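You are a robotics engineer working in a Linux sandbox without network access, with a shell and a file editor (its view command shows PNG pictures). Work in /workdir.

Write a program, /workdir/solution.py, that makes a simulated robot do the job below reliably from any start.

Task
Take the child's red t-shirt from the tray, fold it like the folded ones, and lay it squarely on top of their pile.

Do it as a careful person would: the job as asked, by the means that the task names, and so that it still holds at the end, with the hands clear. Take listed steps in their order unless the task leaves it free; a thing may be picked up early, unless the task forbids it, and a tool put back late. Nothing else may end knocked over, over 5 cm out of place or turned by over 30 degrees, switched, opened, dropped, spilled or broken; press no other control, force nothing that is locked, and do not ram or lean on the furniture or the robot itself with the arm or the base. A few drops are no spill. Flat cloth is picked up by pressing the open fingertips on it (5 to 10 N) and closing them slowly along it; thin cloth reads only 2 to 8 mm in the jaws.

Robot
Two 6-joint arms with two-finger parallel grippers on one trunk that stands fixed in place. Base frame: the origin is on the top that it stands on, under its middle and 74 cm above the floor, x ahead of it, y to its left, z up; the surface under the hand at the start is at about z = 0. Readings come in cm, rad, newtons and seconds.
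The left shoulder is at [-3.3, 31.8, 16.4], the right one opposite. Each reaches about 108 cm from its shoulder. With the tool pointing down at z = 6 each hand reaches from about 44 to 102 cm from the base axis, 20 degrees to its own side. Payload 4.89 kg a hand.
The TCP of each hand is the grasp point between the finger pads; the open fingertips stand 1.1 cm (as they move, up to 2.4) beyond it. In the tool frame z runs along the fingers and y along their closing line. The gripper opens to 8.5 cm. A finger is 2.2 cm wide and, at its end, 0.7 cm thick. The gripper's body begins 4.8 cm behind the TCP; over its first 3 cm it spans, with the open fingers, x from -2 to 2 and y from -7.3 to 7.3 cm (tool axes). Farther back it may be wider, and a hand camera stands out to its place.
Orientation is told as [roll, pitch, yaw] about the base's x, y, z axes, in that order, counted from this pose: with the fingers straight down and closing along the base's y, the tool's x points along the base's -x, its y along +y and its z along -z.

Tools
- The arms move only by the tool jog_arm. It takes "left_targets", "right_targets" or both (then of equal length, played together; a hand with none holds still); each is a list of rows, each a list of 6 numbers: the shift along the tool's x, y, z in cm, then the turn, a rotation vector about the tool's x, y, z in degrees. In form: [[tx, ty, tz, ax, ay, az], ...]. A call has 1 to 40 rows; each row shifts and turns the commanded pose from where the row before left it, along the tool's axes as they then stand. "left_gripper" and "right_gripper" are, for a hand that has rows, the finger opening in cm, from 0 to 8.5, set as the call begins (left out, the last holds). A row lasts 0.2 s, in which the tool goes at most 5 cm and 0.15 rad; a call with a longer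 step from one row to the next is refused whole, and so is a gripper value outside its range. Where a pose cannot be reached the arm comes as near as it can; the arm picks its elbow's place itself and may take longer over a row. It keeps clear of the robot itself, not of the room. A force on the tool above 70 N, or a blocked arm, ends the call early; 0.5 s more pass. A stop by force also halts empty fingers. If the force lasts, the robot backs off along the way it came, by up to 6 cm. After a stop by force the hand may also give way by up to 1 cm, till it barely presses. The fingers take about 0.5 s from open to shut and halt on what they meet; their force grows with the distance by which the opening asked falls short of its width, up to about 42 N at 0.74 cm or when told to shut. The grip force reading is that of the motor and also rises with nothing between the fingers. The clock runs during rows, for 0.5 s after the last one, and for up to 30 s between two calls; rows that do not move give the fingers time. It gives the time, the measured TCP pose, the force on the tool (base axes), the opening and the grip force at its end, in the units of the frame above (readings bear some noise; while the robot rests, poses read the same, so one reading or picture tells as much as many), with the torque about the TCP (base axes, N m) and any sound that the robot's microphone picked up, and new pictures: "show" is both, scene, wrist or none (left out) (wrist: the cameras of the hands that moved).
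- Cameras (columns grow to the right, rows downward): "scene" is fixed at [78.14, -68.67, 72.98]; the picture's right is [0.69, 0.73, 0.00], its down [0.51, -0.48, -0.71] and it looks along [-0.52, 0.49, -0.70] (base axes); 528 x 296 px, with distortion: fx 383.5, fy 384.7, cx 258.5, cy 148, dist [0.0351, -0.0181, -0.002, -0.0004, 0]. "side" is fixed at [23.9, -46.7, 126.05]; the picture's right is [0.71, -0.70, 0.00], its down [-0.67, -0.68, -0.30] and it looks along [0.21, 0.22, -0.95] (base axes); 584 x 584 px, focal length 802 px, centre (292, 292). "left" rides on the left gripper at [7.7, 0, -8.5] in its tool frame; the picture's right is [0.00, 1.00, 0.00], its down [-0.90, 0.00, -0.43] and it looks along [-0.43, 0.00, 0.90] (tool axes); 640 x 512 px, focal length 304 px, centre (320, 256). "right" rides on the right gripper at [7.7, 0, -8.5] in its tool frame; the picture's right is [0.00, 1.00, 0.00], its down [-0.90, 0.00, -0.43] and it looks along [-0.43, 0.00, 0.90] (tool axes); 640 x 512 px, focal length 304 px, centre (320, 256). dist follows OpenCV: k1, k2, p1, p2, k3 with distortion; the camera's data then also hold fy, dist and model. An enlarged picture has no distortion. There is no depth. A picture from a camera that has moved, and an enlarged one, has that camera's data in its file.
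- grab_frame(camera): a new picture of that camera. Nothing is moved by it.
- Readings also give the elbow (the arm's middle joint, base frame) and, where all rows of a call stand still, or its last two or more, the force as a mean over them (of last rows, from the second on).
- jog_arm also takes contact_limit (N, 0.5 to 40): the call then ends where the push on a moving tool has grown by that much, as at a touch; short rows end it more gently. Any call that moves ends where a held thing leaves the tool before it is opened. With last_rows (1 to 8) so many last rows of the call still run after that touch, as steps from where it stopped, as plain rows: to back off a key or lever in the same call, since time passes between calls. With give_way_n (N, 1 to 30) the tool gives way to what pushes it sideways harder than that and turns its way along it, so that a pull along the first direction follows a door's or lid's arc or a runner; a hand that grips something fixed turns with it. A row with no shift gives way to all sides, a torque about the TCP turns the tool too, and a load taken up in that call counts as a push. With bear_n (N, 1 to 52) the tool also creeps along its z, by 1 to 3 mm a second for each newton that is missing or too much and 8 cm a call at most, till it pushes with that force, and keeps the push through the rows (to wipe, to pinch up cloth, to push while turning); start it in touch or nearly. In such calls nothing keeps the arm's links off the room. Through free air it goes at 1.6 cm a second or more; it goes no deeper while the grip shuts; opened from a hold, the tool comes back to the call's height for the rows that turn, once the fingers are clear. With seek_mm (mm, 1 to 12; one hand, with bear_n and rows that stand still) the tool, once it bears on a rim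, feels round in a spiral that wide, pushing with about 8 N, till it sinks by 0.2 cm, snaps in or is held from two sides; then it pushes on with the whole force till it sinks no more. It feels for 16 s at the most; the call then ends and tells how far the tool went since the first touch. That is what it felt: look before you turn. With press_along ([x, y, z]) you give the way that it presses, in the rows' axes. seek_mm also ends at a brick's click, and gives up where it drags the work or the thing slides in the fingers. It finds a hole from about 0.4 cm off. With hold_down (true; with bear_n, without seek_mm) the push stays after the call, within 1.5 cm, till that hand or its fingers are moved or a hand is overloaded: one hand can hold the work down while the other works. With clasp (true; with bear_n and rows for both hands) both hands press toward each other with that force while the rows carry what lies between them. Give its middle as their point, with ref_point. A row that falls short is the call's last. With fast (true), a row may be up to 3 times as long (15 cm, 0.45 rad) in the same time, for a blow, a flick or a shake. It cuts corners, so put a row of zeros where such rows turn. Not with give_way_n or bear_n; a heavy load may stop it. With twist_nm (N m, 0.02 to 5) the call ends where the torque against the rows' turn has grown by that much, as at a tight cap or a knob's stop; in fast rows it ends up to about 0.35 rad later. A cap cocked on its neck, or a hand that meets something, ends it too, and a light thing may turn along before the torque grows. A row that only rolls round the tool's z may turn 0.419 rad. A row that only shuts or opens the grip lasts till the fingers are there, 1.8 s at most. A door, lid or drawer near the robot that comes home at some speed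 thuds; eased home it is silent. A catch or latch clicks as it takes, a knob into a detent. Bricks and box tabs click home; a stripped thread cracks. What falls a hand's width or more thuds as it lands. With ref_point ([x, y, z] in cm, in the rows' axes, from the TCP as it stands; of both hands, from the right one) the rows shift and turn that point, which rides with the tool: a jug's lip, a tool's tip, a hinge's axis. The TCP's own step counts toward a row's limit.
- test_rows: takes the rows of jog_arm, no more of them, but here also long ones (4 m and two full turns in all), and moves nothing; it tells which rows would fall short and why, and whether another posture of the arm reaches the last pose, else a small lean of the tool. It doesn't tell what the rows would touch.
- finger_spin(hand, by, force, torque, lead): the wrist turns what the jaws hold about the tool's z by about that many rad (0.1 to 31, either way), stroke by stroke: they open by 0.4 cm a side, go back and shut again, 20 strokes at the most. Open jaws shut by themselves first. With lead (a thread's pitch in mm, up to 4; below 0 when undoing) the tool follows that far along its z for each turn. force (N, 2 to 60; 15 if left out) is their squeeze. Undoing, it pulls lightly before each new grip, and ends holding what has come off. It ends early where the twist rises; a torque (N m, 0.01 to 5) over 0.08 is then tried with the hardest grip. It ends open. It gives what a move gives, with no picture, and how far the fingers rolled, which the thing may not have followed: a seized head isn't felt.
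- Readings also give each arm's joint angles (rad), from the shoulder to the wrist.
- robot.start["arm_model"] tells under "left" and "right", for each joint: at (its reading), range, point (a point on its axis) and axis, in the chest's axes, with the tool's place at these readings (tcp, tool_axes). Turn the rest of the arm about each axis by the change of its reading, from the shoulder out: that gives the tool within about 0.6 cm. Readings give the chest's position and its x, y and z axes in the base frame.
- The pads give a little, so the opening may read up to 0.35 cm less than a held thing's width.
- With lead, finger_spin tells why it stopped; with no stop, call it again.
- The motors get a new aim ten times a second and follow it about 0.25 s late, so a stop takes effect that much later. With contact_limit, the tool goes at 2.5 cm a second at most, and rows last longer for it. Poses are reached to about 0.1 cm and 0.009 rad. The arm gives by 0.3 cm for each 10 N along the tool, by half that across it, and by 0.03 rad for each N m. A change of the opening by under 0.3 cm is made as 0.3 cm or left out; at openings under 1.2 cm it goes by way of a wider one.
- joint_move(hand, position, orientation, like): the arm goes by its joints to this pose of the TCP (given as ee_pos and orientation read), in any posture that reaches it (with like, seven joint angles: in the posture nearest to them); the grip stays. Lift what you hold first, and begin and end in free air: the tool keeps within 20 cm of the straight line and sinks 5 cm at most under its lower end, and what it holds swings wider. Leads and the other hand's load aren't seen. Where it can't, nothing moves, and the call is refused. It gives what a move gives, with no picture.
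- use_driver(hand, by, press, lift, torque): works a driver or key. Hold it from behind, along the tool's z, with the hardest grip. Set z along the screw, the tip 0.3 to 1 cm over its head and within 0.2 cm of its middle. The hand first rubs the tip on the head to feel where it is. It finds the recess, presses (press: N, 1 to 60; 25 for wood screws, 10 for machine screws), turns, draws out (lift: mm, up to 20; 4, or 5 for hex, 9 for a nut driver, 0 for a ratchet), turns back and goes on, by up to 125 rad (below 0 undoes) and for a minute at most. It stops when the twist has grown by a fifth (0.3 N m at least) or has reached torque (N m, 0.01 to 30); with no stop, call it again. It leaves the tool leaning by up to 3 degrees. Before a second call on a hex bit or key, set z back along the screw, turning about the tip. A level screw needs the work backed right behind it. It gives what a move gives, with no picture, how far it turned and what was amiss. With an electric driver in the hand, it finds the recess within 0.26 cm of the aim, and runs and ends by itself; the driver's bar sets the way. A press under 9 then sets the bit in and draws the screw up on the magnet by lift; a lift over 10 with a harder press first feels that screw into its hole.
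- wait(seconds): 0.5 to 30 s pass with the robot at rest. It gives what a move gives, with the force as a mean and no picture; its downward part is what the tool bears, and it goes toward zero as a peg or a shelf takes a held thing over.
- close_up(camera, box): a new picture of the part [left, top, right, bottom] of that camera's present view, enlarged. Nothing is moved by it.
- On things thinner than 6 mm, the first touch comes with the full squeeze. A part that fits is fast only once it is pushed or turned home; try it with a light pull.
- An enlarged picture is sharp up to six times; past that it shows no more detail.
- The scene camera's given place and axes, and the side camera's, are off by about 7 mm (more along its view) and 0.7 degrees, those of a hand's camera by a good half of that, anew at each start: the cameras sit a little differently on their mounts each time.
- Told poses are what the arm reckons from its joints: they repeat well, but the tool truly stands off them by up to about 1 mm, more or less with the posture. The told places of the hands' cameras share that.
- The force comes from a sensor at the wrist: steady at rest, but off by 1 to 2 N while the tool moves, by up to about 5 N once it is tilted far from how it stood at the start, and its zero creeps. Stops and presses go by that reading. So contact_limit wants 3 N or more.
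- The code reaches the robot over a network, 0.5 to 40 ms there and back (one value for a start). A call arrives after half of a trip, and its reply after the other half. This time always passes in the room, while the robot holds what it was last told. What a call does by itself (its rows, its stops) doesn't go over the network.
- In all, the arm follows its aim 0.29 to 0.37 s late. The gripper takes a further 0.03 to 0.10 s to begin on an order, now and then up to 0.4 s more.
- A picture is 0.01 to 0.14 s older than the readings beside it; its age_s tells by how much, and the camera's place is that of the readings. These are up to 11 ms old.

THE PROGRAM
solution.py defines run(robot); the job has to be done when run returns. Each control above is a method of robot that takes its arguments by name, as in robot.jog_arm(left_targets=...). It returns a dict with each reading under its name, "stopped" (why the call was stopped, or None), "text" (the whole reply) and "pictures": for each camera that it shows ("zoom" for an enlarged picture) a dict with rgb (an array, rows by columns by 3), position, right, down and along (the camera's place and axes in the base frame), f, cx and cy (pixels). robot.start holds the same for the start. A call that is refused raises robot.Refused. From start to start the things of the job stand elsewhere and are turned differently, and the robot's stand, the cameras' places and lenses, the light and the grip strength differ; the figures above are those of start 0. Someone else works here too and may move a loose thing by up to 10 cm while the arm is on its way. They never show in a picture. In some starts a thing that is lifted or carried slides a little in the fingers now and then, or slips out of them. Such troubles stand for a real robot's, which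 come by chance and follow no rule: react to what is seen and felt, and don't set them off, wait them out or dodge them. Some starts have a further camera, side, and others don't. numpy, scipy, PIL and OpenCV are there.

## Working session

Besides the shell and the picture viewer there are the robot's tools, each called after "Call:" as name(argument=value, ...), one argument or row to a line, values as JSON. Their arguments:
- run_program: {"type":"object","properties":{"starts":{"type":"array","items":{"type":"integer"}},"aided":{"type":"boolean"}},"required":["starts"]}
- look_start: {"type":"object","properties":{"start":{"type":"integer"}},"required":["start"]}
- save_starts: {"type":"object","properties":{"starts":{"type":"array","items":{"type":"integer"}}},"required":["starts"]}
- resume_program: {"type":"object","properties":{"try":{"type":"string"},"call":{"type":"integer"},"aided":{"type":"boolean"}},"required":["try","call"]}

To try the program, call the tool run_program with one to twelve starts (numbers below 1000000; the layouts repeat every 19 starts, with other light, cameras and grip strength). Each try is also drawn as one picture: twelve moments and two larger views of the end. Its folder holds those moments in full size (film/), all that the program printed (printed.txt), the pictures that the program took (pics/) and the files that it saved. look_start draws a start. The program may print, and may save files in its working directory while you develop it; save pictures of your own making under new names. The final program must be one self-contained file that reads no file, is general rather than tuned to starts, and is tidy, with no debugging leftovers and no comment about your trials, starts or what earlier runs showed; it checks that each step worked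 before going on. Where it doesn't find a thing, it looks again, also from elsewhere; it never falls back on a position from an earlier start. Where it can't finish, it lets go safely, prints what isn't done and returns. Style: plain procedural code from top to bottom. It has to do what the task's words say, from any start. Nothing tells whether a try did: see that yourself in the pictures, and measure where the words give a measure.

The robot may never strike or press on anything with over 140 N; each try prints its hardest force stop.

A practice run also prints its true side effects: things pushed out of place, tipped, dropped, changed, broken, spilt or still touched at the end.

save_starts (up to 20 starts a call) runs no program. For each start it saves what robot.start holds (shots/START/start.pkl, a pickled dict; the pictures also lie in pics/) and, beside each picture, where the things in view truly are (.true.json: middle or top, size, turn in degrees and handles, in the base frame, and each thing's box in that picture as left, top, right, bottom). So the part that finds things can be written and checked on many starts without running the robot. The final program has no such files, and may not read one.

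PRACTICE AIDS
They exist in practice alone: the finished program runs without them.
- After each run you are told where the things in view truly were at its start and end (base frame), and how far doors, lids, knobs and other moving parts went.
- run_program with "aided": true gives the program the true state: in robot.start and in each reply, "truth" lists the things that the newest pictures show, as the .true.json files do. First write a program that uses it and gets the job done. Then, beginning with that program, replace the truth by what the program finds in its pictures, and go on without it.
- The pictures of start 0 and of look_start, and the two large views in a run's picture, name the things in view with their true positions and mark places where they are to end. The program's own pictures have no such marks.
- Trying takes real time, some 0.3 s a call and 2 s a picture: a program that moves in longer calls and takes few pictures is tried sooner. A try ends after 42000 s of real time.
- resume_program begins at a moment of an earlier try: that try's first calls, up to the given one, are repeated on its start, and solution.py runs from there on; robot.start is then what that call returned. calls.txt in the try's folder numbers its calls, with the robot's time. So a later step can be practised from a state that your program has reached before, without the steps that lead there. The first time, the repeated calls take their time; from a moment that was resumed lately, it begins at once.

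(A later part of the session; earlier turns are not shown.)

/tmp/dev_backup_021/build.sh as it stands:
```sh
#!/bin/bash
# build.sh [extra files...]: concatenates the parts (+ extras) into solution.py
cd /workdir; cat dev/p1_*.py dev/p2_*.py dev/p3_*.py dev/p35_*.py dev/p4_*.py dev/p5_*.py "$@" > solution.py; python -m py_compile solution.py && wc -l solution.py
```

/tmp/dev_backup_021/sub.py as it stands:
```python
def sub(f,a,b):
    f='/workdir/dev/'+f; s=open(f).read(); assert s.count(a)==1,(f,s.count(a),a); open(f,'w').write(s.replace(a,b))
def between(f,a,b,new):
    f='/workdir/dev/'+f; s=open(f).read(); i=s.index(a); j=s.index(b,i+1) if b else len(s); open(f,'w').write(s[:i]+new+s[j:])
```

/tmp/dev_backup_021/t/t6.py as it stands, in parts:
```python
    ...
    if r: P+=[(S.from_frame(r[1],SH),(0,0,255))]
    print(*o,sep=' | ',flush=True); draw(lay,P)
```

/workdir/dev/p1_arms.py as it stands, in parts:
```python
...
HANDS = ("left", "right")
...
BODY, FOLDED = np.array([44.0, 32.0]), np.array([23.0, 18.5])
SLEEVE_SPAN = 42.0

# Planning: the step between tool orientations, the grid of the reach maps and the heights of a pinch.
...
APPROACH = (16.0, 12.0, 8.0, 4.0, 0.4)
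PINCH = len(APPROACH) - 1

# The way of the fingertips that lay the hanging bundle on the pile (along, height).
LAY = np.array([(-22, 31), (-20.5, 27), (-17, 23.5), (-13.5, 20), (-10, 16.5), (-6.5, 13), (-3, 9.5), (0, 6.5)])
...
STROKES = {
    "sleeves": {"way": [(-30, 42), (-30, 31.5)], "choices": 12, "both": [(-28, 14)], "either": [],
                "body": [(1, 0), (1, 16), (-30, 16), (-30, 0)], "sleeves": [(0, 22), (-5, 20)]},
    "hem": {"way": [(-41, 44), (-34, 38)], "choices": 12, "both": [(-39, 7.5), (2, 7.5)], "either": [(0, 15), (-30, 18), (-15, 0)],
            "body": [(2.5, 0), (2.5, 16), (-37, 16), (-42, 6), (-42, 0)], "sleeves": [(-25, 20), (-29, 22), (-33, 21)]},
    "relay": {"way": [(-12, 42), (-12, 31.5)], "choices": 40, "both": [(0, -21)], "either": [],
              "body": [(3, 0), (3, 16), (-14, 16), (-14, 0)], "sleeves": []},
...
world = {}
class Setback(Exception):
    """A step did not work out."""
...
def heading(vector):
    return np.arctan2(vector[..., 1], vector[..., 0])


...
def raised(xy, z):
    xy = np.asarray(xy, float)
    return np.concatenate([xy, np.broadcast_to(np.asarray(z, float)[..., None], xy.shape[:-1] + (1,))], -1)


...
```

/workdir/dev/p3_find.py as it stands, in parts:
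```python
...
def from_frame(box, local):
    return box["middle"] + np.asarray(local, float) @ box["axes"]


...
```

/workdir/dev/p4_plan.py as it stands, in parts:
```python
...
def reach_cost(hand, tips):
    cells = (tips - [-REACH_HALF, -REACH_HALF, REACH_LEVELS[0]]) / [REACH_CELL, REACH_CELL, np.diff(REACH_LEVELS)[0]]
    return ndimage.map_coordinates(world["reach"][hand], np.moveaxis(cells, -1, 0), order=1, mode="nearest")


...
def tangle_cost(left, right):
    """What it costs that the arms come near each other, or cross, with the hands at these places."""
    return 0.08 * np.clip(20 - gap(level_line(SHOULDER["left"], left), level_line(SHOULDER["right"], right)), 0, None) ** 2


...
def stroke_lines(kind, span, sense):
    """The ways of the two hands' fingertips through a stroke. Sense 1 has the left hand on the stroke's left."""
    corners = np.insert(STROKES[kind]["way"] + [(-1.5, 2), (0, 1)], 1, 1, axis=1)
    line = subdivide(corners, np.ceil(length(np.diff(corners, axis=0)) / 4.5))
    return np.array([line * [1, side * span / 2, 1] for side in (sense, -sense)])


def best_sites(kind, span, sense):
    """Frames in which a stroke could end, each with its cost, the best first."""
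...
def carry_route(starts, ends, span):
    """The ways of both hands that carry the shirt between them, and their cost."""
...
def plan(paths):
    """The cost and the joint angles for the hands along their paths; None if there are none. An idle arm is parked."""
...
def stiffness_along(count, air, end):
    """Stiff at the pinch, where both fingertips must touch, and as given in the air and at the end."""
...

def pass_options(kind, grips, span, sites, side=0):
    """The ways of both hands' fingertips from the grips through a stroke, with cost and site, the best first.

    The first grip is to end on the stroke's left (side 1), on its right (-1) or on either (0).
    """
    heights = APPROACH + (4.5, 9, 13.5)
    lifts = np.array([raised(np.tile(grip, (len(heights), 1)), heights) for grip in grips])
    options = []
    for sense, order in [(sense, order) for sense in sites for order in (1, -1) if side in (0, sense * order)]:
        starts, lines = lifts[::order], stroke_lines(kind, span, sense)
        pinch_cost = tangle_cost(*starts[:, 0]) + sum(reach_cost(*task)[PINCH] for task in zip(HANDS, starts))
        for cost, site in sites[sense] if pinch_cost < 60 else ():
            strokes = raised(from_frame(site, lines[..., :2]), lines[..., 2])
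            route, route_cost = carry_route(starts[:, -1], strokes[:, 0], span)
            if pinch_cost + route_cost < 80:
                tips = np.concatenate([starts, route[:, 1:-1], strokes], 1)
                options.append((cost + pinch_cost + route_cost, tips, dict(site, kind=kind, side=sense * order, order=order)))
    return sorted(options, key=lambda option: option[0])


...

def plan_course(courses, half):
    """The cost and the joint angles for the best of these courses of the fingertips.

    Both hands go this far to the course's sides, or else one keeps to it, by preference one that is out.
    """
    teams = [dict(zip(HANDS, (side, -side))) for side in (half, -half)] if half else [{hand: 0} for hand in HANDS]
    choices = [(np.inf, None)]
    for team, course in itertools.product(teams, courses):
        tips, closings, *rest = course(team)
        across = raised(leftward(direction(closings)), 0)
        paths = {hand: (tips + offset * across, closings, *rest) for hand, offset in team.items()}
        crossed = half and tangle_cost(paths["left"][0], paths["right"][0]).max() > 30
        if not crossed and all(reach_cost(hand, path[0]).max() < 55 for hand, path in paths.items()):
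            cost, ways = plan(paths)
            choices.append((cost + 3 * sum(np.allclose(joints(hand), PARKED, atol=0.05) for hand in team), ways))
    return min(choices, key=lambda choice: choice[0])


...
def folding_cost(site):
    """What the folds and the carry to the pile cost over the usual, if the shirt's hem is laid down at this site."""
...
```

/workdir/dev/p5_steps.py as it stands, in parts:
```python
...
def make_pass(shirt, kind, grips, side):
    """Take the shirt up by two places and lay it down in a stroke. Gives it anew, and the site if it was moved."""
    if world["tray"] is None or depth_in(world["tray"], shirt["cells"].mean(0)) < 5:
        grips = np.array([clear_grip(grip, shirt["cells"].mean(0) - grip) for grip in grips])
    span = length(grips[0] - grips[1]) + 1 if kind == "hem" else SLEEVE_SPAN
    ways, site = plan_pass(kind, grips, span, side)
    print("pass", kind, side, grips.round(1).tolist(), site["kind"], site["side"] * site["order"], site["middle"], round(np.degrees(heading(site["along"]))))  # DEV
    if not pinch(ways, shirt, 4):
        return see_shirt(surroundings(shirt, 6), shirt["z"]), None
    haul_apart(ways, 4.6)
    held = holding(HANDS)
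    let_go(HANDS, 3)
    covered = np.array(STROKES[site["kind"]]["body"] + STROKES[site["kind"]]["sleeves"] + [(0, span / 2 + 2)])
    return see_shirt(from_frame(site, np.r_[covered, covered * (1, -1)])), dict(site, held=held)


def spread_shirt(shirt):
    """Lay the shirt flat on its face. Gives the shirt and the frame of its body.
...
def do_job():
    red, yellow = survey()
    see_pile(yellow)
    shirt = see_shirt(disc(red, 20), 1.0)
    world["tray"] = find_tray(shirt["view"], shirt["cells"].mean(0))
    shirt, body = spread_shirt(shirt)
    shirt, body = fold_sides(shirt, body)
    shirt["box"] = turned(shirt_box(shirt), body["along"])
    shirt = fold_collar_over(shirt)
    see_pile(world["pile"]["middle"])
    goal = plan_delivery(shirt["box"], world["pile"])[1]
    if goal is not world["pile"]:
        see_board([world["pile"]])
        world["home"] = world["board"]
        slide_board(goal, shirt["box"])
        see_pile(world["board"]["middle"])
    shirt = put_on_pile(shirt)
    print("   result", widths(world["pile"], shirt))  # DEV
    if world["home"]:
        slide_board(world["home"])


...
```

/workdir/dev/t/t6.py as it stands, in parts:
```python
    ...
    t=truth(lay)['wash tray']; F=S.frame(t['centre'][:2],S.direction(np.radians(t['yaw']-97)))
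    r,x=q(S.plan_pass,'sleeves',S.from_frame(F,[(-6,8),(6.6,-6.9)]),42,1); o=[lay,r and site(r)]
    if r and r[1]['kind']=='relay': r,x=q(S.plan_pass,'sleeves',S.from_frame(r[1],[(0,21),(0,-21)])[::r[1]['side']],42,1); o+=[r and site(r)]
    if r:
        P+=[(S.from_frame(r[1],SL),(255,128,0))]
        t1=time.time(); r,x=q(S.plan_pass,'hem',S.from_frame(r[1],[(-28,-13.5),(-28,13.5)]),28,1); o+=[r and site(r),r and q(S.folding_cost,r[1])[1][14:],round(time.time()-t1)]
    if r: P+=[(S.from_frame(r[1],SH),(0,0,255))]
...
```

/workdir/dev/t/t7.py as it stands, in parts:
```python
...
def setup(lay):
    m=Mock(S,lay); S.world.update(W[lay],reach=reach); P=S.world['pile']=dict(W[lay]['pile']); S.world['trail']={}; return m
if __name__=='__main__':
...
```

```bash
cd /workdir; for s in 515 516 519 520 524 526; do echo == $s; grep -v "calib\| board" runs/034_start$s/log.txt | sed 's/np.float64//; s/array//g' | cut -c12-130; done | head -230
```

```text
== 515
   pile (([-17.6,  49.4]), ([22.05, 18.15]), (45.0))
   goal 48.804303375849926 [-51.61017136  25.41617695] 135.0
   slide [-33.6 -24.8] 91.9
      drag left [13.1 11.1] lean 29 bearing -45 lag 0.0 flip 1 share 0.52 room 1.1
   press left [-0.02 -0.03 -0.02] [3.7, -3.8, 18.5]
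   slid [ 0.11  0.08 -0.02] [6.5, 5.2, 14.8]
      expected [-37.8  47.7] 105.9
   slide [-13.4 -21.9] 33.1
      drag left [ 13.1 -11.1] lean 29 bearing 0 lag 0.0 flip 1 share 0.50 room 1.1
   press left [ 0.05  0.12 -0.03] [4.5, -2.2, 17.7]
   slid [ 0.03  0.26 -0.03] [7.6, 5.9, 15.9]
      expected [-46.7  37.4] 117.8
   slide [ -4.9 -12.3] 17.6
      drag left [13.1 11.1] lean 29 bearing 59 lag 0.0 flip 1 share 1.00 room 1.7
   press left [ 0.02 -0.   -0.04] [4.4, 0.8, 19.8]
   slid [-0.04  0.14 -0.04] [2.0, 6.9, 14.8]
      expected [-51.7  29.1] 147.3
   slide [-0.  -3.4] -10.7
      drag left [-13.1 -11.1] lean 29 bearing 0 lag 0.0 flip 1 share 1.00 room 1.7
   press left [ 0.05 -0.02 -0.04] [2.9, 1.8, 19.1]
   slid [-0.1   0.21 -0.03] [2.4, 7.8, 16.2]
      expected [-51.6  25.5] 134.7
   slide [ 0.1 -0.2] -0.4
   pile (([-51.1,  25.5]), ([22.05, 18.15]), (137.0))
   slide [33.7 24.5] -92.3
      drag left [-13.1 -11.1] lean 29 bearing -45 lag 1.0 flip 1 share 1.00 room 1.2
   press left [-0.02  0.02 -0.02] [2.9, 2.1, 16.9]
   slid [-0.14 -0.13 -0.01] [-5.7, -0.9, 13.6]
      expected [-37.   30.9] 147.1
   slide [19.2 19.4] -102.6
      drag left [13.1 11.1] lean 29 bearing 74 lag 0.0 flip 1 share 0.32 room 1.7
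   press left [ 0.02 -0.04 -0.03] [4.1, 1.8, 17.1]
   slid [-0.34 -0.36 -0.04] [-4.5, -7.3, 13.7]
      expected [-35.6  40.3] 112.8
   slide [17.8  9.7] -71.9
      drag left [ 13.1 -11.1] lean 29 bearing 45 lag 0.0 flip 1 share 0.81 room 1.7
   press left [-0.06  0.01 -0.04] [4.1, -1.3, 19.2]
   slid [-0.29  0.27  0.01] [-6.8, 3.8, 14.8]
      expected [-19.4  44.9] 76.5
   slide [3.  3.5] -26.7
      drag left [13.1 11.1] lean 29 bearing 0 lag 0.0 flip 1 share 1.00 room 1.7
   press left [ 0.03 -0.04 -0.01] [5.8, -4.8, 16.9]
   slid [-0.39  0.19 -0.04] [-7.9, 0.0, 16.3]
      expected [-15.8  50.1] 50.6
   slide [-2.2 -0.5] -8.7
      drag left [-13.1 -11.1] lean 29 bearing 0 lag 0.0 flip 1 share 1.00 room 1.7
   press left [-0.03 -0.07  0.  ] [1.6, 2.6, 19.7]
   slid [ 0.16 -0.02 -0.01] [8.2, -0.1, 15.8]
      expected [-18.2  50.2] 43.7
   slide [0.3 0.4] -1.2
== 516
   pile (([-13.6,  50.8]), ([22.05, 17.9 ]), (54.0))
   goal 47.397781911728046 [-47.5892338   28.75802756] 134.0
   slide [-33.6 -22.5] 81.4
      drag left [ 13.1 -11.1] lean 29 bearing 74 lag 0.0 flip -1 share 0.67 room 1.0
   press left [ 0.06  0.   -0.03] [2.5, -2.1, 13.7]
   slid [ 0.05  0.02 -0.02] [9.0, 3.7, 16.0]
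      expected [-44.6  43.9] 91.1
   slide [ -9.6 -12. ] 19.4
      drag left [13.1 11.1] lean 29 bearing 74 lag 0.0 flip 1 share 1.00 room 1.7
   press left [-0.03 -0.   -0.02] [5.5, 1.2, 15.8]
   slid [-0.03  0.15 -0.02] [3.0, 5.9, 13.1]
      expected [-47.6  32.4] 146.2
   slide [-0.5 -3.1] -10.9
      drag left [-13.1 -11.1] lean 29 bearing -45 lag 0.0 flip 1 share 1.00 room 1.7
   press left [-0.01 -0.08 -0.02] [2.5, 5.6, 23.6]
   slid [ 0.09  0.24 -0.01] [0.4, 8.1, 14.4]
      expected [-47.6  28.7] 134.3
   slide [-0.3  0. ] -1.3
   pile (([-46.9,  29.2]), ([21.8, 17.9]), (138.0))
   slide [33.3 22.6] -82.7
      drag left [-13.1 -11.1] lean 29 bearing -59 lag 1.0 flip -1 share 0.96 room 0.9
   press left [ 0.02 -0.03  0.  ] [1.9, 4.6, 20.6]
   slid [-0.27 -0.07 -0.02] [-8.6, 1.7, 14.1]
      expected [-31.   32.9] 144.8
   slide [17.1 18.2] -91.5
      drag left [13.1 11.1] lean 29 bearing 74 lag 0.0 flip 1 share 0.35 room 1.7
   press left [-0.    0.03 -0.01] [3.5, 2.7, 17.9]
   slid [-0.22 -0.25  0.  ] [-2.7, -6.6, 14.3]
      expected [-28.9  42.4] 111.9
   slide [15.7  8.7] -60.2
      drag left [ 13.1 -11.1] lean 29 bearing 29 lag 0.0 flip 1 share 0.86 room 1.7
   press left [-0.03  0.01 -0.02] [4.5, -1.4, 15.4]
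   slid [-0.26  0.3  -0.03] [-6.7, 4.0, 14.9]
      expected [-14.3  46.9] 77.8
   slide [1.3 1.9] -16.9
      drag left [13.1 11.1] lean 29 bearing 0 lag 0.0 flip 1 share 1.00 room 1.7
   press left [ 0.02  0.02 -0.02] [4.7, -2.4, 15.5]
   slid [-0.31  0.03 -0.01] [-5.4, -1.8, 13.8]
      expected [-12.3  51.5] 58.3
   slide [-1.4 -0.3] -6.3
== 519
   pile (([-22. ,  46.8]), ([22.55, 18.65]), (24.0))
   goal 49.54042292901779 [-47.96824297  28.79363812] 134.0
   slide [-25.7 -18.5] 111.4
      drag left [13.1 11.1] lean 29 bearing -29 lag 0.0 flip 1 share 0.54 room 1.7
   press left [ 0.04 -0.   -0.05] [2.3, -0.5, 14.6]
   slid [ 0.05  0.12 -0.02] [7.6, 3.9, 17.0]
      expected [-40.4  44.5] 86.5
   slide [ -7.  -15.7] 52.4
      drag left [-13.1  11.1] lean 29 bearing 0 lag 0.0 flip 1 share 0.38 room 1.7
   press left [ 0.02 -0.04 -0.03] [5.7, 2.5, 20.7]
   slid [-0.11  0.21 -0.02] [-0.6, 8.8, 14.2]
      expected [-42.9  37.7] 92.1
   slide [-5.  -9.7] 39.7
      drag left [-13.1  11.1] lean 29 bearing 0 lag 0.0 flip 1 share 0.11 room 1.7
   press left [-0.    0.05 -0.04] [5.7, 2.9, 23.6]
   slid [-0.2   0.18 -0.03] [-2.4, 9.1, 17.2]
      expected [-43.1  37.2] 96.1
   slide [-4.5 -8.5] 37.8
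      drag left [ 13.1 -11.1] lean 29 bearing -74 lag 0.5 flip 1 share 0.89 room 1.0
   press left [-0.02  0.03 -0.04] [3.3, 2.5, 20.8]
   slid [ 0.11  0.15 -0.04] [6.1, 7.3, 15.9]
      expected [-52.3  30.5] 114.5
   slide [ 4.8 -2.3] 23.0
      drag right [-13.1  11.1] lean 29 bearing 0 lag 0.0 flip 1 share 1.00 room 1.7
   press right [-0.02 -0.   -0.02] [4.2, -2.1, 14.3]
   slid [-0.32  0.06 -0.03] [-5.2, 1.9, 14.3]
      expected [-47.   28.8] 130.9
   slide [-1.  -0.1] 3.1
   pile (([-46.6,  29. ]), ([22.55, 17.9 ]), (132.0))
   slide [24.7 18.4] -108.3
      drag left [13.1 11.1] lean 29 bearing 74 lag 0.5 flip 1 share 0.25 room 1.7
   press left [ 0.02  0.02 -0.07] [6.4, 3.5, 23.6]
   slid [-0.4  -0.38 -0.04] [-4.4, -6.6, 15.6]
      expected [-45.2  37.3] 102.7
   slide [22.7 10.1] -83.4
      drag left [ 13.1 -11.1] lean 29 bearing 14 lag 0.5 flip 1 share 0.58 room 1.0
   press left [-0.02 -0.02 -0.04] [4.3, -1.8, 14.0]
   slid [-0.27  0.12 -0.03] [-5.6, 3.0, 16.0]
      expected [-30.7  42. ] 78.0
   slide [9.2 4.7] -54.5
      drag left [13.1 11.1] lean 29 bearing 0 lag 0.0 flip 1 share 0.91 room 1.7
   press left [-0.03  0.03 -0.03] [4.1, -1.5, 13.5]
   slid [-0.22  0.1  -0.02] [-5.3, 1.1, 16.5]
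      expected [-20.4  46.4] 37.5
   slide [-2.1  1.3] -18.0
      drag left [-13.1 -11.1] lean 29 bearing 14 lag 0.0 flip 1 share 1.00 room 1.7
   press left [-0.08  0.01 -0.04] [1.9, 5.2, 21.0]
   slid [ 0.13 -0.26 -0.03] [6.5, -4.0, 15.3]
      expected [-23.6  48. ] 27.7
   slide [ 1.3 -0.5] -6.2
== 520
   pile (([-16.2,  48.4]), ([22.05, 18.15]), (47.0))
   goal 47.49944107660133 [-48.22534938  28.42943119] 137.0
   slide [-31.4 -20.4] 91.9
      drag left [13.1 11.1] lean 29 bearing -59 lag 0.0 flip 1 share 0.54 room 1.4
   press left [-0.02  0.05 -0.05] [2.4, -2.7, 18.8]
   slid [ 0.11  0.18 -0.02] [3.0, 3.4, 15.4]
      expected [-36.2  46.8] 105.9
   slide [-11.9 -17.8] 36.7
      drag left [ 13.1 -11.1] lean 29 bearing 0 lag 0.0 flip 1 share 0.54 room 1.7
   press left [-0.    0.06 -0.03] [3.6, -3.2, 19.9]
   slid [-0.13  0.05 -0.03] [3.5, 1.7, 15.1]
      expected [-44.9  37.7] 117.5
   slide [-6.6 -9.3] 8.6
      drag left [13.1 11.1] lean 29 bearing 29 lag 0.0 flip 1 share 1.00 room 1.7
   press left [ 0.01 -0.05 -0.03] [6.2, 0.3, 23.5]
   slid [-0.01  0.26 -0.02] [3.6, 5.8, 14.1]
      expected [-48.4  31.8] 148.1
   slide [ 0.  -4.3] -12.0
      drag left [-13.1 -11.1] lean 29 bearing -45 lag 0.0 flip 1 share 1.00 room 1.7
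   press left [-0.05 -0.08 -0.04] [5.0, 5.6, 22.8]
   slid [ 0.    0.2  -0.04] [0.0, 9.0, 13.5]
      expected [-48.2  28.8] 135.8
   slide [-0.2 -0.5] -0.1
   pile (([-47.7,  29.1]), ([22.05, 18.15]), (140.0))
   slide [31.2 19.9] -91.9
      drag left [13.1 11.1] lean 29 bearing 74 lag 0.0 flip 1 share 0.25 room 1.7
   press left [-0.03  0.01 -0.04] [7.8, 3.7, 23.5]
   slid [-0.29 -0.3   0.  ] [-3.8, -8.4, 14.8]
      expected [-44.8  36.9] 108.4
   slide [28.3 11.9] -66.3
      drag left [ 13.1 -11.1] lean 29 bearing 14 lag 0.5 flip 1 share 0.74 room 0.9
   press left [-0.02  0.07 -0.02] [5.5, -3.2, 22.0]
   slid [-0.34  0.29 -0.03] [-6.8, 2.4, 13.6]
      expected [-23.8  46.2] 73.5
   slide [ 9.2 -0.2] -19.3
      drag left [13.1 11.1] lean 29 bearing 0 lag 0.0 flip 1 share 1.00 room 1.7
   press left [-0.08  0.04 -0.02] [4.1, -4.0, 21.0]
   slid [-0.36  0.15 -0.02] [-8.3, 1.4, 16.6]
      expected [-18.5  49.1] 39.3
   slide [ 1.9 -0.1] 3.4
== 524
   pile (([-22.4,  50.9]), ([22.3 , 18.15]), (30.0))
   goal 49.14464929532416 [-46.40762485  28.88217868] 140.0
   slide [-23.8 -22.4] 111.4
      drag left [13.1 11.1] lean 29 bearing -45 lag 0.0 flip 1 share 0.56 room 1.6
   press left [ 0.01  0.06 -0.03] [1.8, -4.3, 15.3]
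   slid [-0.01  0.35 -0.03] [5.3, 4.3, 16.1]
      expected [-41.   45.6] 95.6
   slide [ -4.8 -16.7] 49.0
      drag left [-13.1  11.1] lean 29 bearing 0 lag 0.0 flip 1 share 0.62 room 1.7
   press left [-0.03 -0.02 -0.02] [4.0, 2.4, 17.6]
   slid [-0.23  0.21 -0.04] [-3.2, 6.5, 14.6]
      expected [-42.4  34.6] 107.5
   slide [-3.2 -6.2] 30.4
      drag left [13.1 11.1] lean 29 bearing 59 lag 0.0 flip 1 share 1.00 room 1.7
   press left [-0.03 -0.02 -0.03] [3.5, 1.5, 14.8]
   slid [-0.08  0.25 -0.02] [1.1, 6.6, 14.6]
      expected [-46.4  27.8] 136.3
   slide [0.  1.1] 5.8
   pile (([-46.,  28.]), ([22.3 , 18.15]), (137.0))
   slide [23.8 23.5] -105.6
      drag left [-13.1  11.1] lean 29 bearing 0 lag 0.0 flip 1 share 0.67 room 1.7
   press left [-0.01 -0.05 -0.04] [2.5, 2.5, 14.7]
   slid [-0.11 -0.31 -0.01] [-1.5, -8.1, 15.0]
      expected [-46.4  58.9] 114.9
   slide [23.5 -6.2] -85.4
      drag left [13.1 11.1] lean 29 bearing -45 lag 0.0 flip 1 share 1.00 room 1.7
   press left [-0.05 -0.02 -0.01] [5.7, -1.8, 16.3]
   slid [-0.16  0.12 -0.04] [-5.6, 2.6, 16.2]
      expected [-20.6  50.6] 36.0
   slide [-5.5  0.5] -21.1
      drag left [-13.1 -11.1] lean 29 bearing 0 lag 0.0 flip 1 share 1.00 room 1.7
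   press left [ 0.01 -0.05 -0.03] [1.3, 1.5, 15.7]
   slid [ 0.05 -0.06 -0.02] [7.5, -2.1, 15.0]
      expected [-23.1  51.4] 30.0
   slide [ 0.8 -0.1] -3.0
== 526
   pile (([-15.2,  47.9]), ([22.05, 17.9 ]), (54.0))
   goal 47.80351553615577 [-51.19980214  25.90373614] 134.0
   slide [-35.4 -22.4] 81.9
      drag left [13.1 11.1] lean 29 bearing -59 lag 0.0 flip 1 share 0.50 room 1.4
   press left [-0.02  0.01 -0.05] [1.3, -0.7, 16.3]
   slid [ 0.06  0.4  -0.08] [6.1, 5.6, 16.2]
      expected [-34.9  47.1] 107.7
   slide [-16.8 -21.5] 30.3
      drag left [ 13.1 -11.1] lean 29 bearing 0 lag 0.0 flip 1 share 0.50 room 1.7
```

```bash
cd /workdir; cat dev/show.py dev/pre.py | head -40; ls runs/033_start550/pics/*.png | xargs -n1 basename | tr '\n' ' '
```

```text
#!/usr/bin/env python3
# show.py cols px_per_cm half run_dir... : orthophotos of all high looks at the shirt (skips the survey and hover pictures)
import sys; sys.path.insert(0,'/workdir/dev')
from data import *; from shirts import load
cols,sc,half=int(sys.argv[1]),float(sys.argv[2]),float(sys.argv[3]); ims=[]
for r in sys.argv[4:]:
    r,_,sl=r.partition(':'); r=glob.glob('/workdir/runs/'+r.replace('_','_start'))[0]; st=pickle.load(open(r+'/state.pkl','rb')); S.world['table']=st['table']
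    fs=[f for f in sorted(glob.glob(r+'/pics/*.png'),key=lambda f:int(f.split('/')[-1].split('_')[0])) if '/000_' not in f]; got=[]
    for f,m in zip(fs,st['views']):
        v=dict(load(f),**{k:m[k] for k in('hand','q','other_q')})
        if v['eye'][2]<44 or 'zoom' in f: continue
        s=S.find_shirt(v,.5)
        if not s or s['clear'].mean()<.85: continue
        c=(s['outline'].min(0)+s['outline'].max(0))/2
        if S.depth_in(st['tray'],c)>0 or abs(v['axes'][2,2])<.6: continue
        got.append(label(ortho(v,patch(c,0,half,sc),.5),r.split('start')[-1]+' '+f.split('/')[-1][:-4]+' %d,%d'%tuple(c)))
    ims+=eval('got[%s]'%sl.replace('..',':')) if sl else got
sheet(ims,cols)
#!/usr/bin/env python3
# pre.py cols px_per_cm half run:index... : orthophotos (centred on the red patch) of chosen pictures (index in the list of non-zoom pictures)
import sys; sys.path.insert(0,'/workdir/dev')
from data import *; from shirts import load
cols,sc,half=int(sys.argv[1]),float(sys.argv[2]),float(sys.argv[3]); ims=[]
for r in sys.argv[4:]:
    r,_,ks=r.partition(':'); r=glob.glob('/workdir/runs/'+r.replace('_','_start',1))[0]; st=pickle.load(open(r+'/state.pkl','rb')); S.world['table']=st['table']
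    fs=[f for f in sorted(glob.glob(r+'/pics/*.png'),key=lambda f:int(f.split('/')[-1].split('_')[0])) if 'zoom' not in f]
    for k in ks.split(','):
        f=fs[int(k)]; v=load(f); S.shown=lambda v,p,z=0:np.ones(p.shape[:-1],bool); s=S.find_shirt(dict(v,hand=0),1.2); b=S.shirt_box(s)
        ims.append(label(ortho(v,patch(b['middle'],S.heading(b['axes'][b['size'].argmax()]),half,sc),1.2),r.split('start')[-1]+' '+f.split('/')[-1][:-4]))
sheet(ims,cols)
000_left.png 000_right.png 000_scene.png 000_side.png 004_left.png 007_left.png 012_right.png 015_right.png 017_right.png 020_left.png 022_left.png 025_right.png 030_left.png 050_right.png 056_left.png 070_left.png 073_right.png 077_left.png 090_right.png 093_left.png 097_left.png 110_right.png 112_right.png 116_left.png 128_right.png 130_left.png 
```

View /workdir/runs/033_start550/film.png

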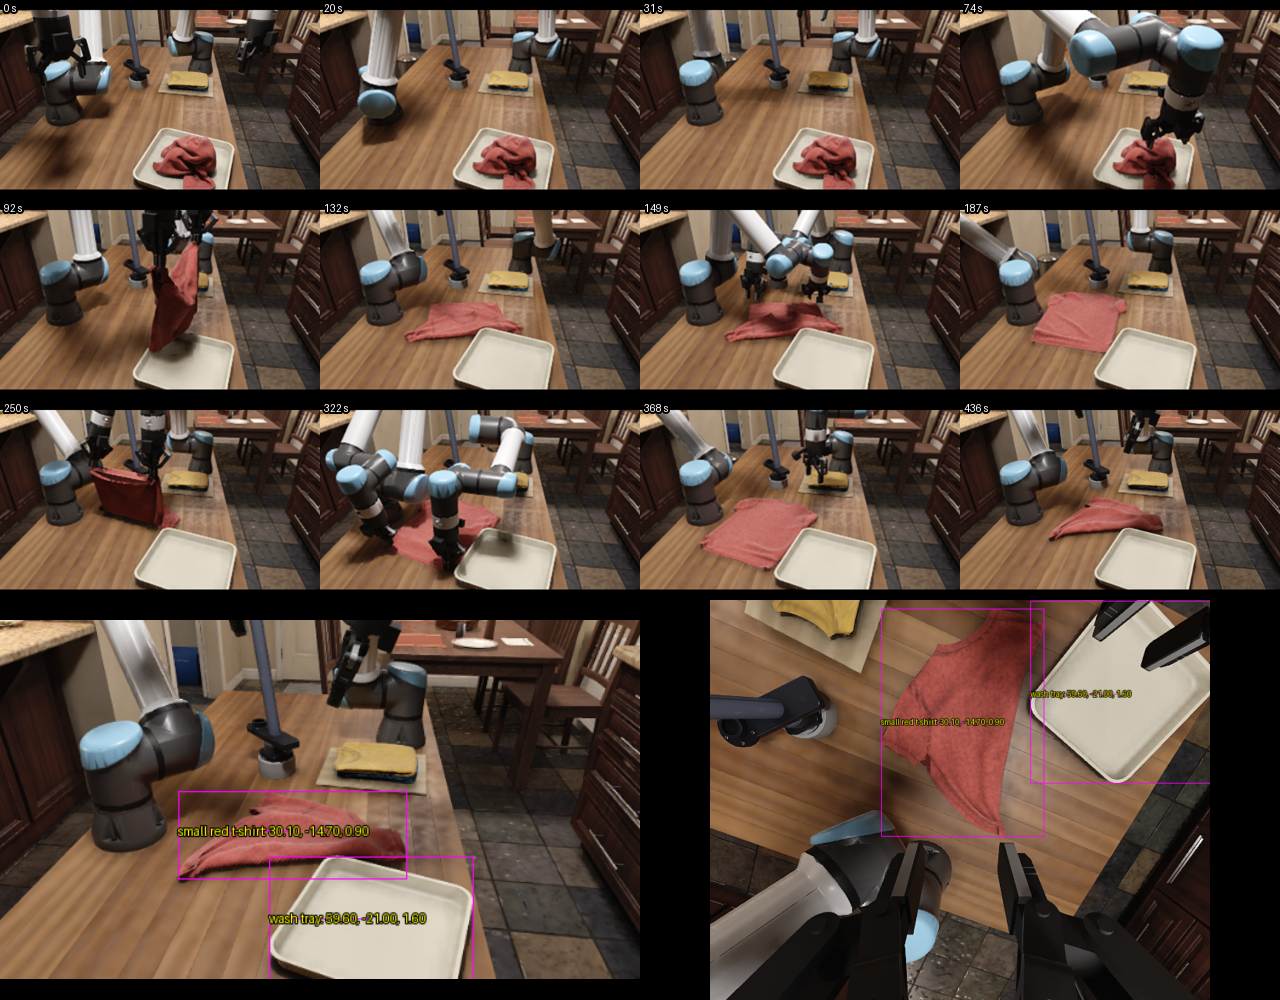

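```bash
cd /workdir/dev; cat > /tmp/e1.py <<'EOF'
from sub import *
between('p4_plan.py','def pass_options','def plan_course','''def sites_for(kind, sense):
    """The best sites for a kind of stroke, worked out once. A site for the hem also bears the cost of folding there."""
    if (kind, sense) not in world["sites"]:
        sites = best_sites(kind, STROKES[kind]["span"], sense)
        world["sites"][kind, sense] = [(cost + (0.4 * folding_cost(site) if kind == "hem" else 0), site) for cost, site in sites]
    return world["sites"][kind, sense]


def pass_options(kind, grips, span, side=0, count=None):
    """The ways of both hands' fingertips from the grips through a stroke, with cost and site, the best first.

    The first grip is to end on the stroke's left (side 1), on its right (-1) or on either (0).
    So many of the best sites are tried.
    """
    heights = APPROACH + (4.5, 9, 13.5)
    lifts = np.array([raised(np.tile(grip, (len(heights), 1)), heights) for grip in grips])
    options = []
    for sense, order in [(sense, order) for sense in (1, -1) for order in (1, -1) if side in (0, sense * order)]:
        starts, lines = lifts[::order], stroke_lines(kind, span, sense)
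        pinch_cost = tangle_cost(*starts[:, 0]) + sum(reach_cost(*task)[PINCH] for task in zip(HANDS, starts))
        for cost, site in sorted(sites_for(kind, sense), key=lambda site: site[0])[:count] if pinch_cost < 60 else ():
            strokes = raised(from_frame(site, lines[..., :2]), lines[..., 2])
            route, route_cost = carry_route(starts[:, -1], strokes[:, 0], span)
            if pinch_cost + route_cost < 80:
                tips = np.concatenate([starts, route[:, 1:-1], strokes], 1)
                options.append((cost + pinch_cost + route_cost, tips, dict(site, kind=kind, side=sense * order, order=order)))
    return sorted(options, key=lambda option: option[0])


def onward_options(option, side):
    """The options for the pass that has to follow on this one."""
    _, tips, site = option
    if site["kind"] == "relay":
        return pass_options("sleeves", tips[::site["order"], -1, :2], STROKES["sleeves"]["span"], side, 3)
    (along, left), = STROKES["sleeves"]["both"]
    return pass_options("hem", from_frame(site, [(along, -left), (along, left)]), STROKES["hem"]["span"], 1, 5)


def follow_option(option):
    """The cost and the joint angles with which the arms follow an option; None for these if they cannot."""
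    rough_cost, tips, site = option
    count, by_hem = tips.shape[1], site["kind"] == "hem"
    closings = np.unwrap(heading(tips[0] - tips[1])) + (0 if by_hem else np.pi / 2)
    stiffness = stiffness_along(count, [0.08, 0.08, 0.02], [0.4, 0.4, 0.6 if by_hem else 0.03])
    cost, ways = plan({hand: (way, closings, np.zeros(count), stiffness) for hand, way in zip(HANDS, tips)})
    print("   option", round(rough_cost, 1), site["kind"], site["side"] * site["order"], site["middle"], round(np.degrees(heading(site["along"]))), "dp", round(cost, 1))  # DEV
    return (rough_cost + 0.5 * cost, ways) if cost < 200 else (np.inf, None)


def best_pass(options, side, look_ahead=True):
    """The cost, the joint angles and the site of the option that the arms can best follow and go on from."""
    ranked = []
    for option in options:
        onward = onward_options(option, side) if look_ahead and option[2]["kind"] != "hem" else None
        ranked.append((option[0] + (0 if onward is None else onward[0][0] if onward else DEAD_END), option, onward))
    best = np.inf, None, None
    for rough_cost, option, onward in sorted(ranked, key=lambda entry: entry[0])[:14]:
        if best[0] < rough_cost + 5:
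            break
        cost, ways = follow_option(option)
        if onward is not None and cost + rough_cost - option[0] < best[0]:
            cost += min(best_pass(onward[:3], side, False)[0], DEAD_END)
        best = min(best, (cost, ways, option[2]), key=lambda choice: choice[0])
    return best


def plan_pass(kind, grips, span, side):
    """Joint angles for both hands to pinch the grips, carry the shirt and lay it down, and the site.

    Where the mast stands between the shirt and all good sites, the plan is for a relay instead: the
    shirt is put down where the hands can take hold of it by its sleeves anew and go on.
    """
    cost, ways, site = best_pass(pass_options(kind, grips, span, side), side)
    if cost > DEAD_END and kind == "sleeves":
        relay = best_pass(pass_options("relay", grips, span), side)
        cost, ways, site = relay if relay[0] < DEAD_END or ways is None else (cost, ways, site)
    if ways is None:
        raise Setback("the hands have no way to spread the shirt from where it lies")
    print("   planned", round(cost, 1))  # DEV
    return ways, site


''')
sub('p1_arms.py','''SLEEVE_SPAN = 42.0
''','')
sub('p1_arms.py','''PINCH = len(APPROACH) - 1
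''','''PINCH = len(APPROACH) - 1
DEAD_END = 300
''')
sub('p1_arms.py','"sleeves": {"way": [(-30, 42), (-30, 31.5)], "choices": 12,','"sleeves": {"way": [(-30, 42), (-30, 31.5)], "span": 42, "choices": 24,')
sub('p1_arms.py','"hem": {"way": [(-41, 44), (-34, 38)], "choices": 12,','"hem": {"way": [(-41, 44), (-34, 38)], "span": 29, "choices": 12,')
sub('p1_arms.py','"relay": {"way": [(-12, 42), (-12, 31.5)], "choices": 40,','"relay": {"way": [(-12, 42), (-12, 31.5)], "span": 42, "choices": 40,')
sub('p5_steps.py','if kind == "hem" else SLEEVE_SPAN','if kind == "hem" else STROKES[kind]["span"]')
sub('p5_steps.py','''    shirt, body = spread_shirt(shirt)
''','''    world["sites"] = {}
    shirt, body = spread_shirt(shirt)
''')
sub('t/t7.py',"S.world['trail']={};","S.world['trail']={}; S.world['sites']={};")
sub('t/t6.py',"""o=[lay,r and site(r)]""","""o=[lay,r and site(r),x.split('planned')[-1]]""")
sub('t/t6.py',"""o+=[r and site(r)]
    if r:""","""o+=[r and site(r),x.split('planned')[-1]]
    if r:""")
sub('t/t6.py',"""round(time.time()-t1)]""","""x.split('planned')[-1],round(time.time()-t0)]""")
EOF
PYTHONPATH=. python /tmp/e1.py; cd /workdir; dev/build.sh dev/x_log.py; cd dev/t; export OMP_NUM_THREADS=1; (python t6.py 18 5 14 0 > /tmp/a.txt 2>&1 &  python t6.py 8 2 9 > /tmp/b.txt 2>&1; wait); cat /tmp/a.txt /tmp/b.txt
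```

```text
1543 solution.py
Still running in the background as job /tmp/bash_jobs.1000/5b3cab330dc8 (pid 5130).
```

```bash
cd /workdir; cat /tmp/a.txt /tmp/b.txt; ps aux | grep t6.py | head
```

```text
18 | sleeves -1 [ 18. -40.] -150 |  56.6; | None | None | FAIL; | 194
5 | sleeves -1 [ 20. -32.] -135 |  110.8; | hem 1 [ 38. -46.] -65 |  1.1 11.3  3.5 16.   9.7 51.6; |  55.4; | 271
14 | relay -1 [-26.  16.] -105 |  25.7; | sleeves -1 [-50.  26.] 120 |  23.8; | hem 1 [-22.  -2.] -45 |  1.1  1.1 13.9  8.7 20.3 30.7; |  51.4; | 194
0 | sleeves 1 [68. -2.] -5 |  12.0; | hem -1 [22. -6.] -170 |  1.1  1.1  1.1  1.1 -4.3 -7.6; |  7.9; | 100
8 | sleeves 1 [52.  4.] 50 |  84.4; | hem 1 [ 40. -46.] -65 |  1.1 12.4  1.7 10.  10.6 49.2; |  59.9; | 199
2 | relay 1 [12. 26.] 85 |  305.5; | None |  20.1 sleeves -1 -56.  38. 140 dp inf; 20.9 sleeves -1 -54.  36. 130 dp inf; 21.3 sleeves -1 -52.  32. 145 dp inf; 23.0 sleeves -1 -44.  24. 125 dp inf; 24.1 sleeves -1 -48.  28. 130 dp inf; 23.7 sleeves -1 -46.  26. 140 dp inf; 23.9 sleeves -1 -42.  22. 135 dp inf; 26.6 sleeves -1 -50.  32. 120 dp inf; 22.0 sleeves -1 -42.  20. 150 dp inf; 15.9 sleeves -1 -42.   4. -125 dp inf; 22.2 sleeves -1 -48.  26. 155 dp inf; 15.9 sleeves -1 -38.   2. -115 dp inf; 16.7 sleeves -1 -44.   8. -135 dp inf; 20.3 sleeves -1 -44.  22. 160 dp inf; 8.1 relay 1  6. 24. 90 dp inf; 6.3 relay 1 12. 26. 85 dp inf; 6.9 relay 1 10. 24. 75 dp inf; 10.6 relay 1  4. 22. 80 dp inf; 8.1 relay 1  8. 22. 65 dp inf; 9.8 relay 1 10. 24. 100 dp inf; 11.9 relay 1 12. 16. -90 dp inf; 12.6 relay 1  6. 16. -95 dp inf; 12.7 relay -1  6. 16. -100 dp inf; 12.8 relay -1 12. 16. -90 dp inf; 5.7 relay 1 12. 16. -90 dp inf; 13.4 relay 1  4. 14. -105 dp inf; 16.4 relay -1 -34.  16. -110 dp inf; 13.1 relay 1 14. 18. -80 dp inf;FAIL;
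9 | sleeves 1 [68. -2.] 5 |  20.1; | hem -1 [20.  8.] 160 |   1.1   1.1   1.1   1.1   1.9 -10. ; |  8.7; | 112
agent     5362  0.0  0.0   4320  2644 ?        S    00:02   0:00 grep t6.py
```

```bash
cd /workdir/dev; cat > /tmp/e1.py <<'EOF'
from sub import *
sub('p4_plan.py','''        if onward is not None and cost + rough_cost - option[0] < best[0]:
            cost += min(best_pass(onward[:3], side, False)[0], DEAD_END)
''','''        if onward is not None:
            hopeful = cost + rough_cost - option[0] < best[0]
            cost += min(best_pass(onward[:3], side, False)[0], DEAD_END) if hopeful else DEAD_END
''')
sub('t/t6.py',"""print(*o,sep=' | ',flush=True)""","""print(*[str(k)[:60] for k in o],sep=' | ',flush=True)""")
EOF
PYTHONPATH=. python /tmp/e1.py; cd /workdir; dev/build.sh dev/x_log.py; cd dev/t; export OMP_NUM_THREADS=1; (python t6.py 18 5 14 0 3 7 13 1 10 15 > /tmp/a.txt 2>&1 &  python t6.py 8 2 9 6 11 16 4 12 17 > /tmp/b.txt 2>&1; wait); cat /tmp/a.txt /tmp/b.txt
```

```text
1544 solution.py
Still running in the background as job /tmp/bash_jobs.1000/3eea6f150ad6 (pid 5378).
```

```bash
sleep 420; cat /tmp/a.txt /tmp/b.txt
```

```text
18 | sleeves -1 [ 18. -44.] -165 |  354.9; | None | None |  160.4 hem 1 -18.  30. 60 dp inf;FAIL; | 248
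5 | sleeves -1 [ 20. -40.] -170 |  157.7; | hem 1 [ 38. -46.] -65 |  1.1 11.3  3.5 16.   9.7 51.6; |  55.0; | 242
14 | relay -1 [-32.  14.] -100 |  32.1; | sleeves 1 [-22.   0.] -35 |  60.6; | hem -1 [-62.  28.] 150 |  1.1  1.1  1.1  2.2 43.  52.4; |  55.9; | 183
0 | sleeves 1 [68. -2.] -5 |  12.0; | hem -1 [22. -6.] -170 |  1.1  1.1  1.1  1.1 -4.3 -7.6; |  7.9; | 103
3 | relay -1 [-32.  14.] -100 |  24.7; | sleeves -1 [-50.  34.] 130 |  64.2; | hem 1 [-22.   2.] -50 |  1.1  1.1  7.3 12.4 27.6 46. ; |  56.5; | 167
7 | relay -1 [-32.  14.] -100 |  34.5; | sleeves -1 [-54.  36.] 140 |  73.6; | hem 1 [-22.   2.] -45 |  1.1  1.1  7.8 13.1 24.  38.4; |  63.1; | 189
13 | relay -1 [-32.  14.] -100 |  28.6; | sleeves -1 [-52.  38.] 135 |  88.8; | hem 1 [-22.   0.] -50 |  1.1  1.1 10.8 13.4 23.9 42.5; |  77.8; | 190
1 | sleeves 1 [38. 10.] 75 |  22.6; | hem 1 [60. -4.] 5 |  1.1  1.1  1.1  1.1 -9.  15.3; |  12.9; | 110
10 | sleeves 1 [36. 14.] 80 |  27.9; | hem 1 [54.  0.] 0 |  1.1  1.1  1.1  1.1 -9.  18.4; |  14.9; | 114
15 | sleeves 1 [ 54. -18.] -5 |  51.5; | hem -1 [16. -6.] 160 |  1.1  1.1  1.1  1.1 -3.4 -8.5; |  29.2; | 136
8 | sleeves 1 [52.  4.] 50 |  84.4; | hem 1 [ 40. -46.] -65 |  1.1 12.4  1.7 10.  10.6 49.2; |  59.9; | 183
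2 | relay 1 [12. 26.] 85 |  305.5; | None |  20.1 sleeves -1 -56.  38. 140 dp inf; 20.9 sleeves -1 -54. 
9 | sleeves 1 [68. -2.] 5 |  20.1; | hem -1 [20.  8.] 160 |   1.1   1.1   1.1   1.1   1.9 -10. ; |  8.7; | 100
6 | relay -1 [-36.  14.] -105 |  29.7; | sleeves -1 [-54.  28.] 140 |  71.6; | hem 1 [-22.   2.] -35 |  1.1  1.1  9.3 17.2 25.4 38.3; |  62.1; | 169
11 | relay -1 [-34.  14.] -105 |  25.9; | sleeves -1 [-52.  28.] 145 |  62.9; | hem 1 [-16.   4.] -25 |  1.1  1.1  5.5 19.9 31.1 41. ; |  53.2; | 175
16 | relay -1 [-34.  14.] -105 |  35.4; | sleeves -1 [-52.  26.] 135 |  54.3; | hem 1 [-16.   4.] -25 |  1.1  1.1  5.5 19.9 31.1 39.9; |  46.3; | 209
4 | sleeves 1 [ 42. -22.] -40 |  40.8; | hem -1 [18. -4.] 145 |   4.4   1.1   1.1   1.1  -1.  -10. ; |  13.7; | 160
12 | sleeves 1 [ 48. -16.] -35 |  21.6; | hem -1 [22.  4.] 140 |  1.1  1.1  1.1  1.1 -4.2 -8. ; |  10.8; | 140
17 | sleeves 1 [ 46. -20.] -35 |  36.6; | hem -1 [16. -6.] 155 |   1.1   1.1   1.1   1.1  -3.5 -10. ; |  12.2; | 146
```

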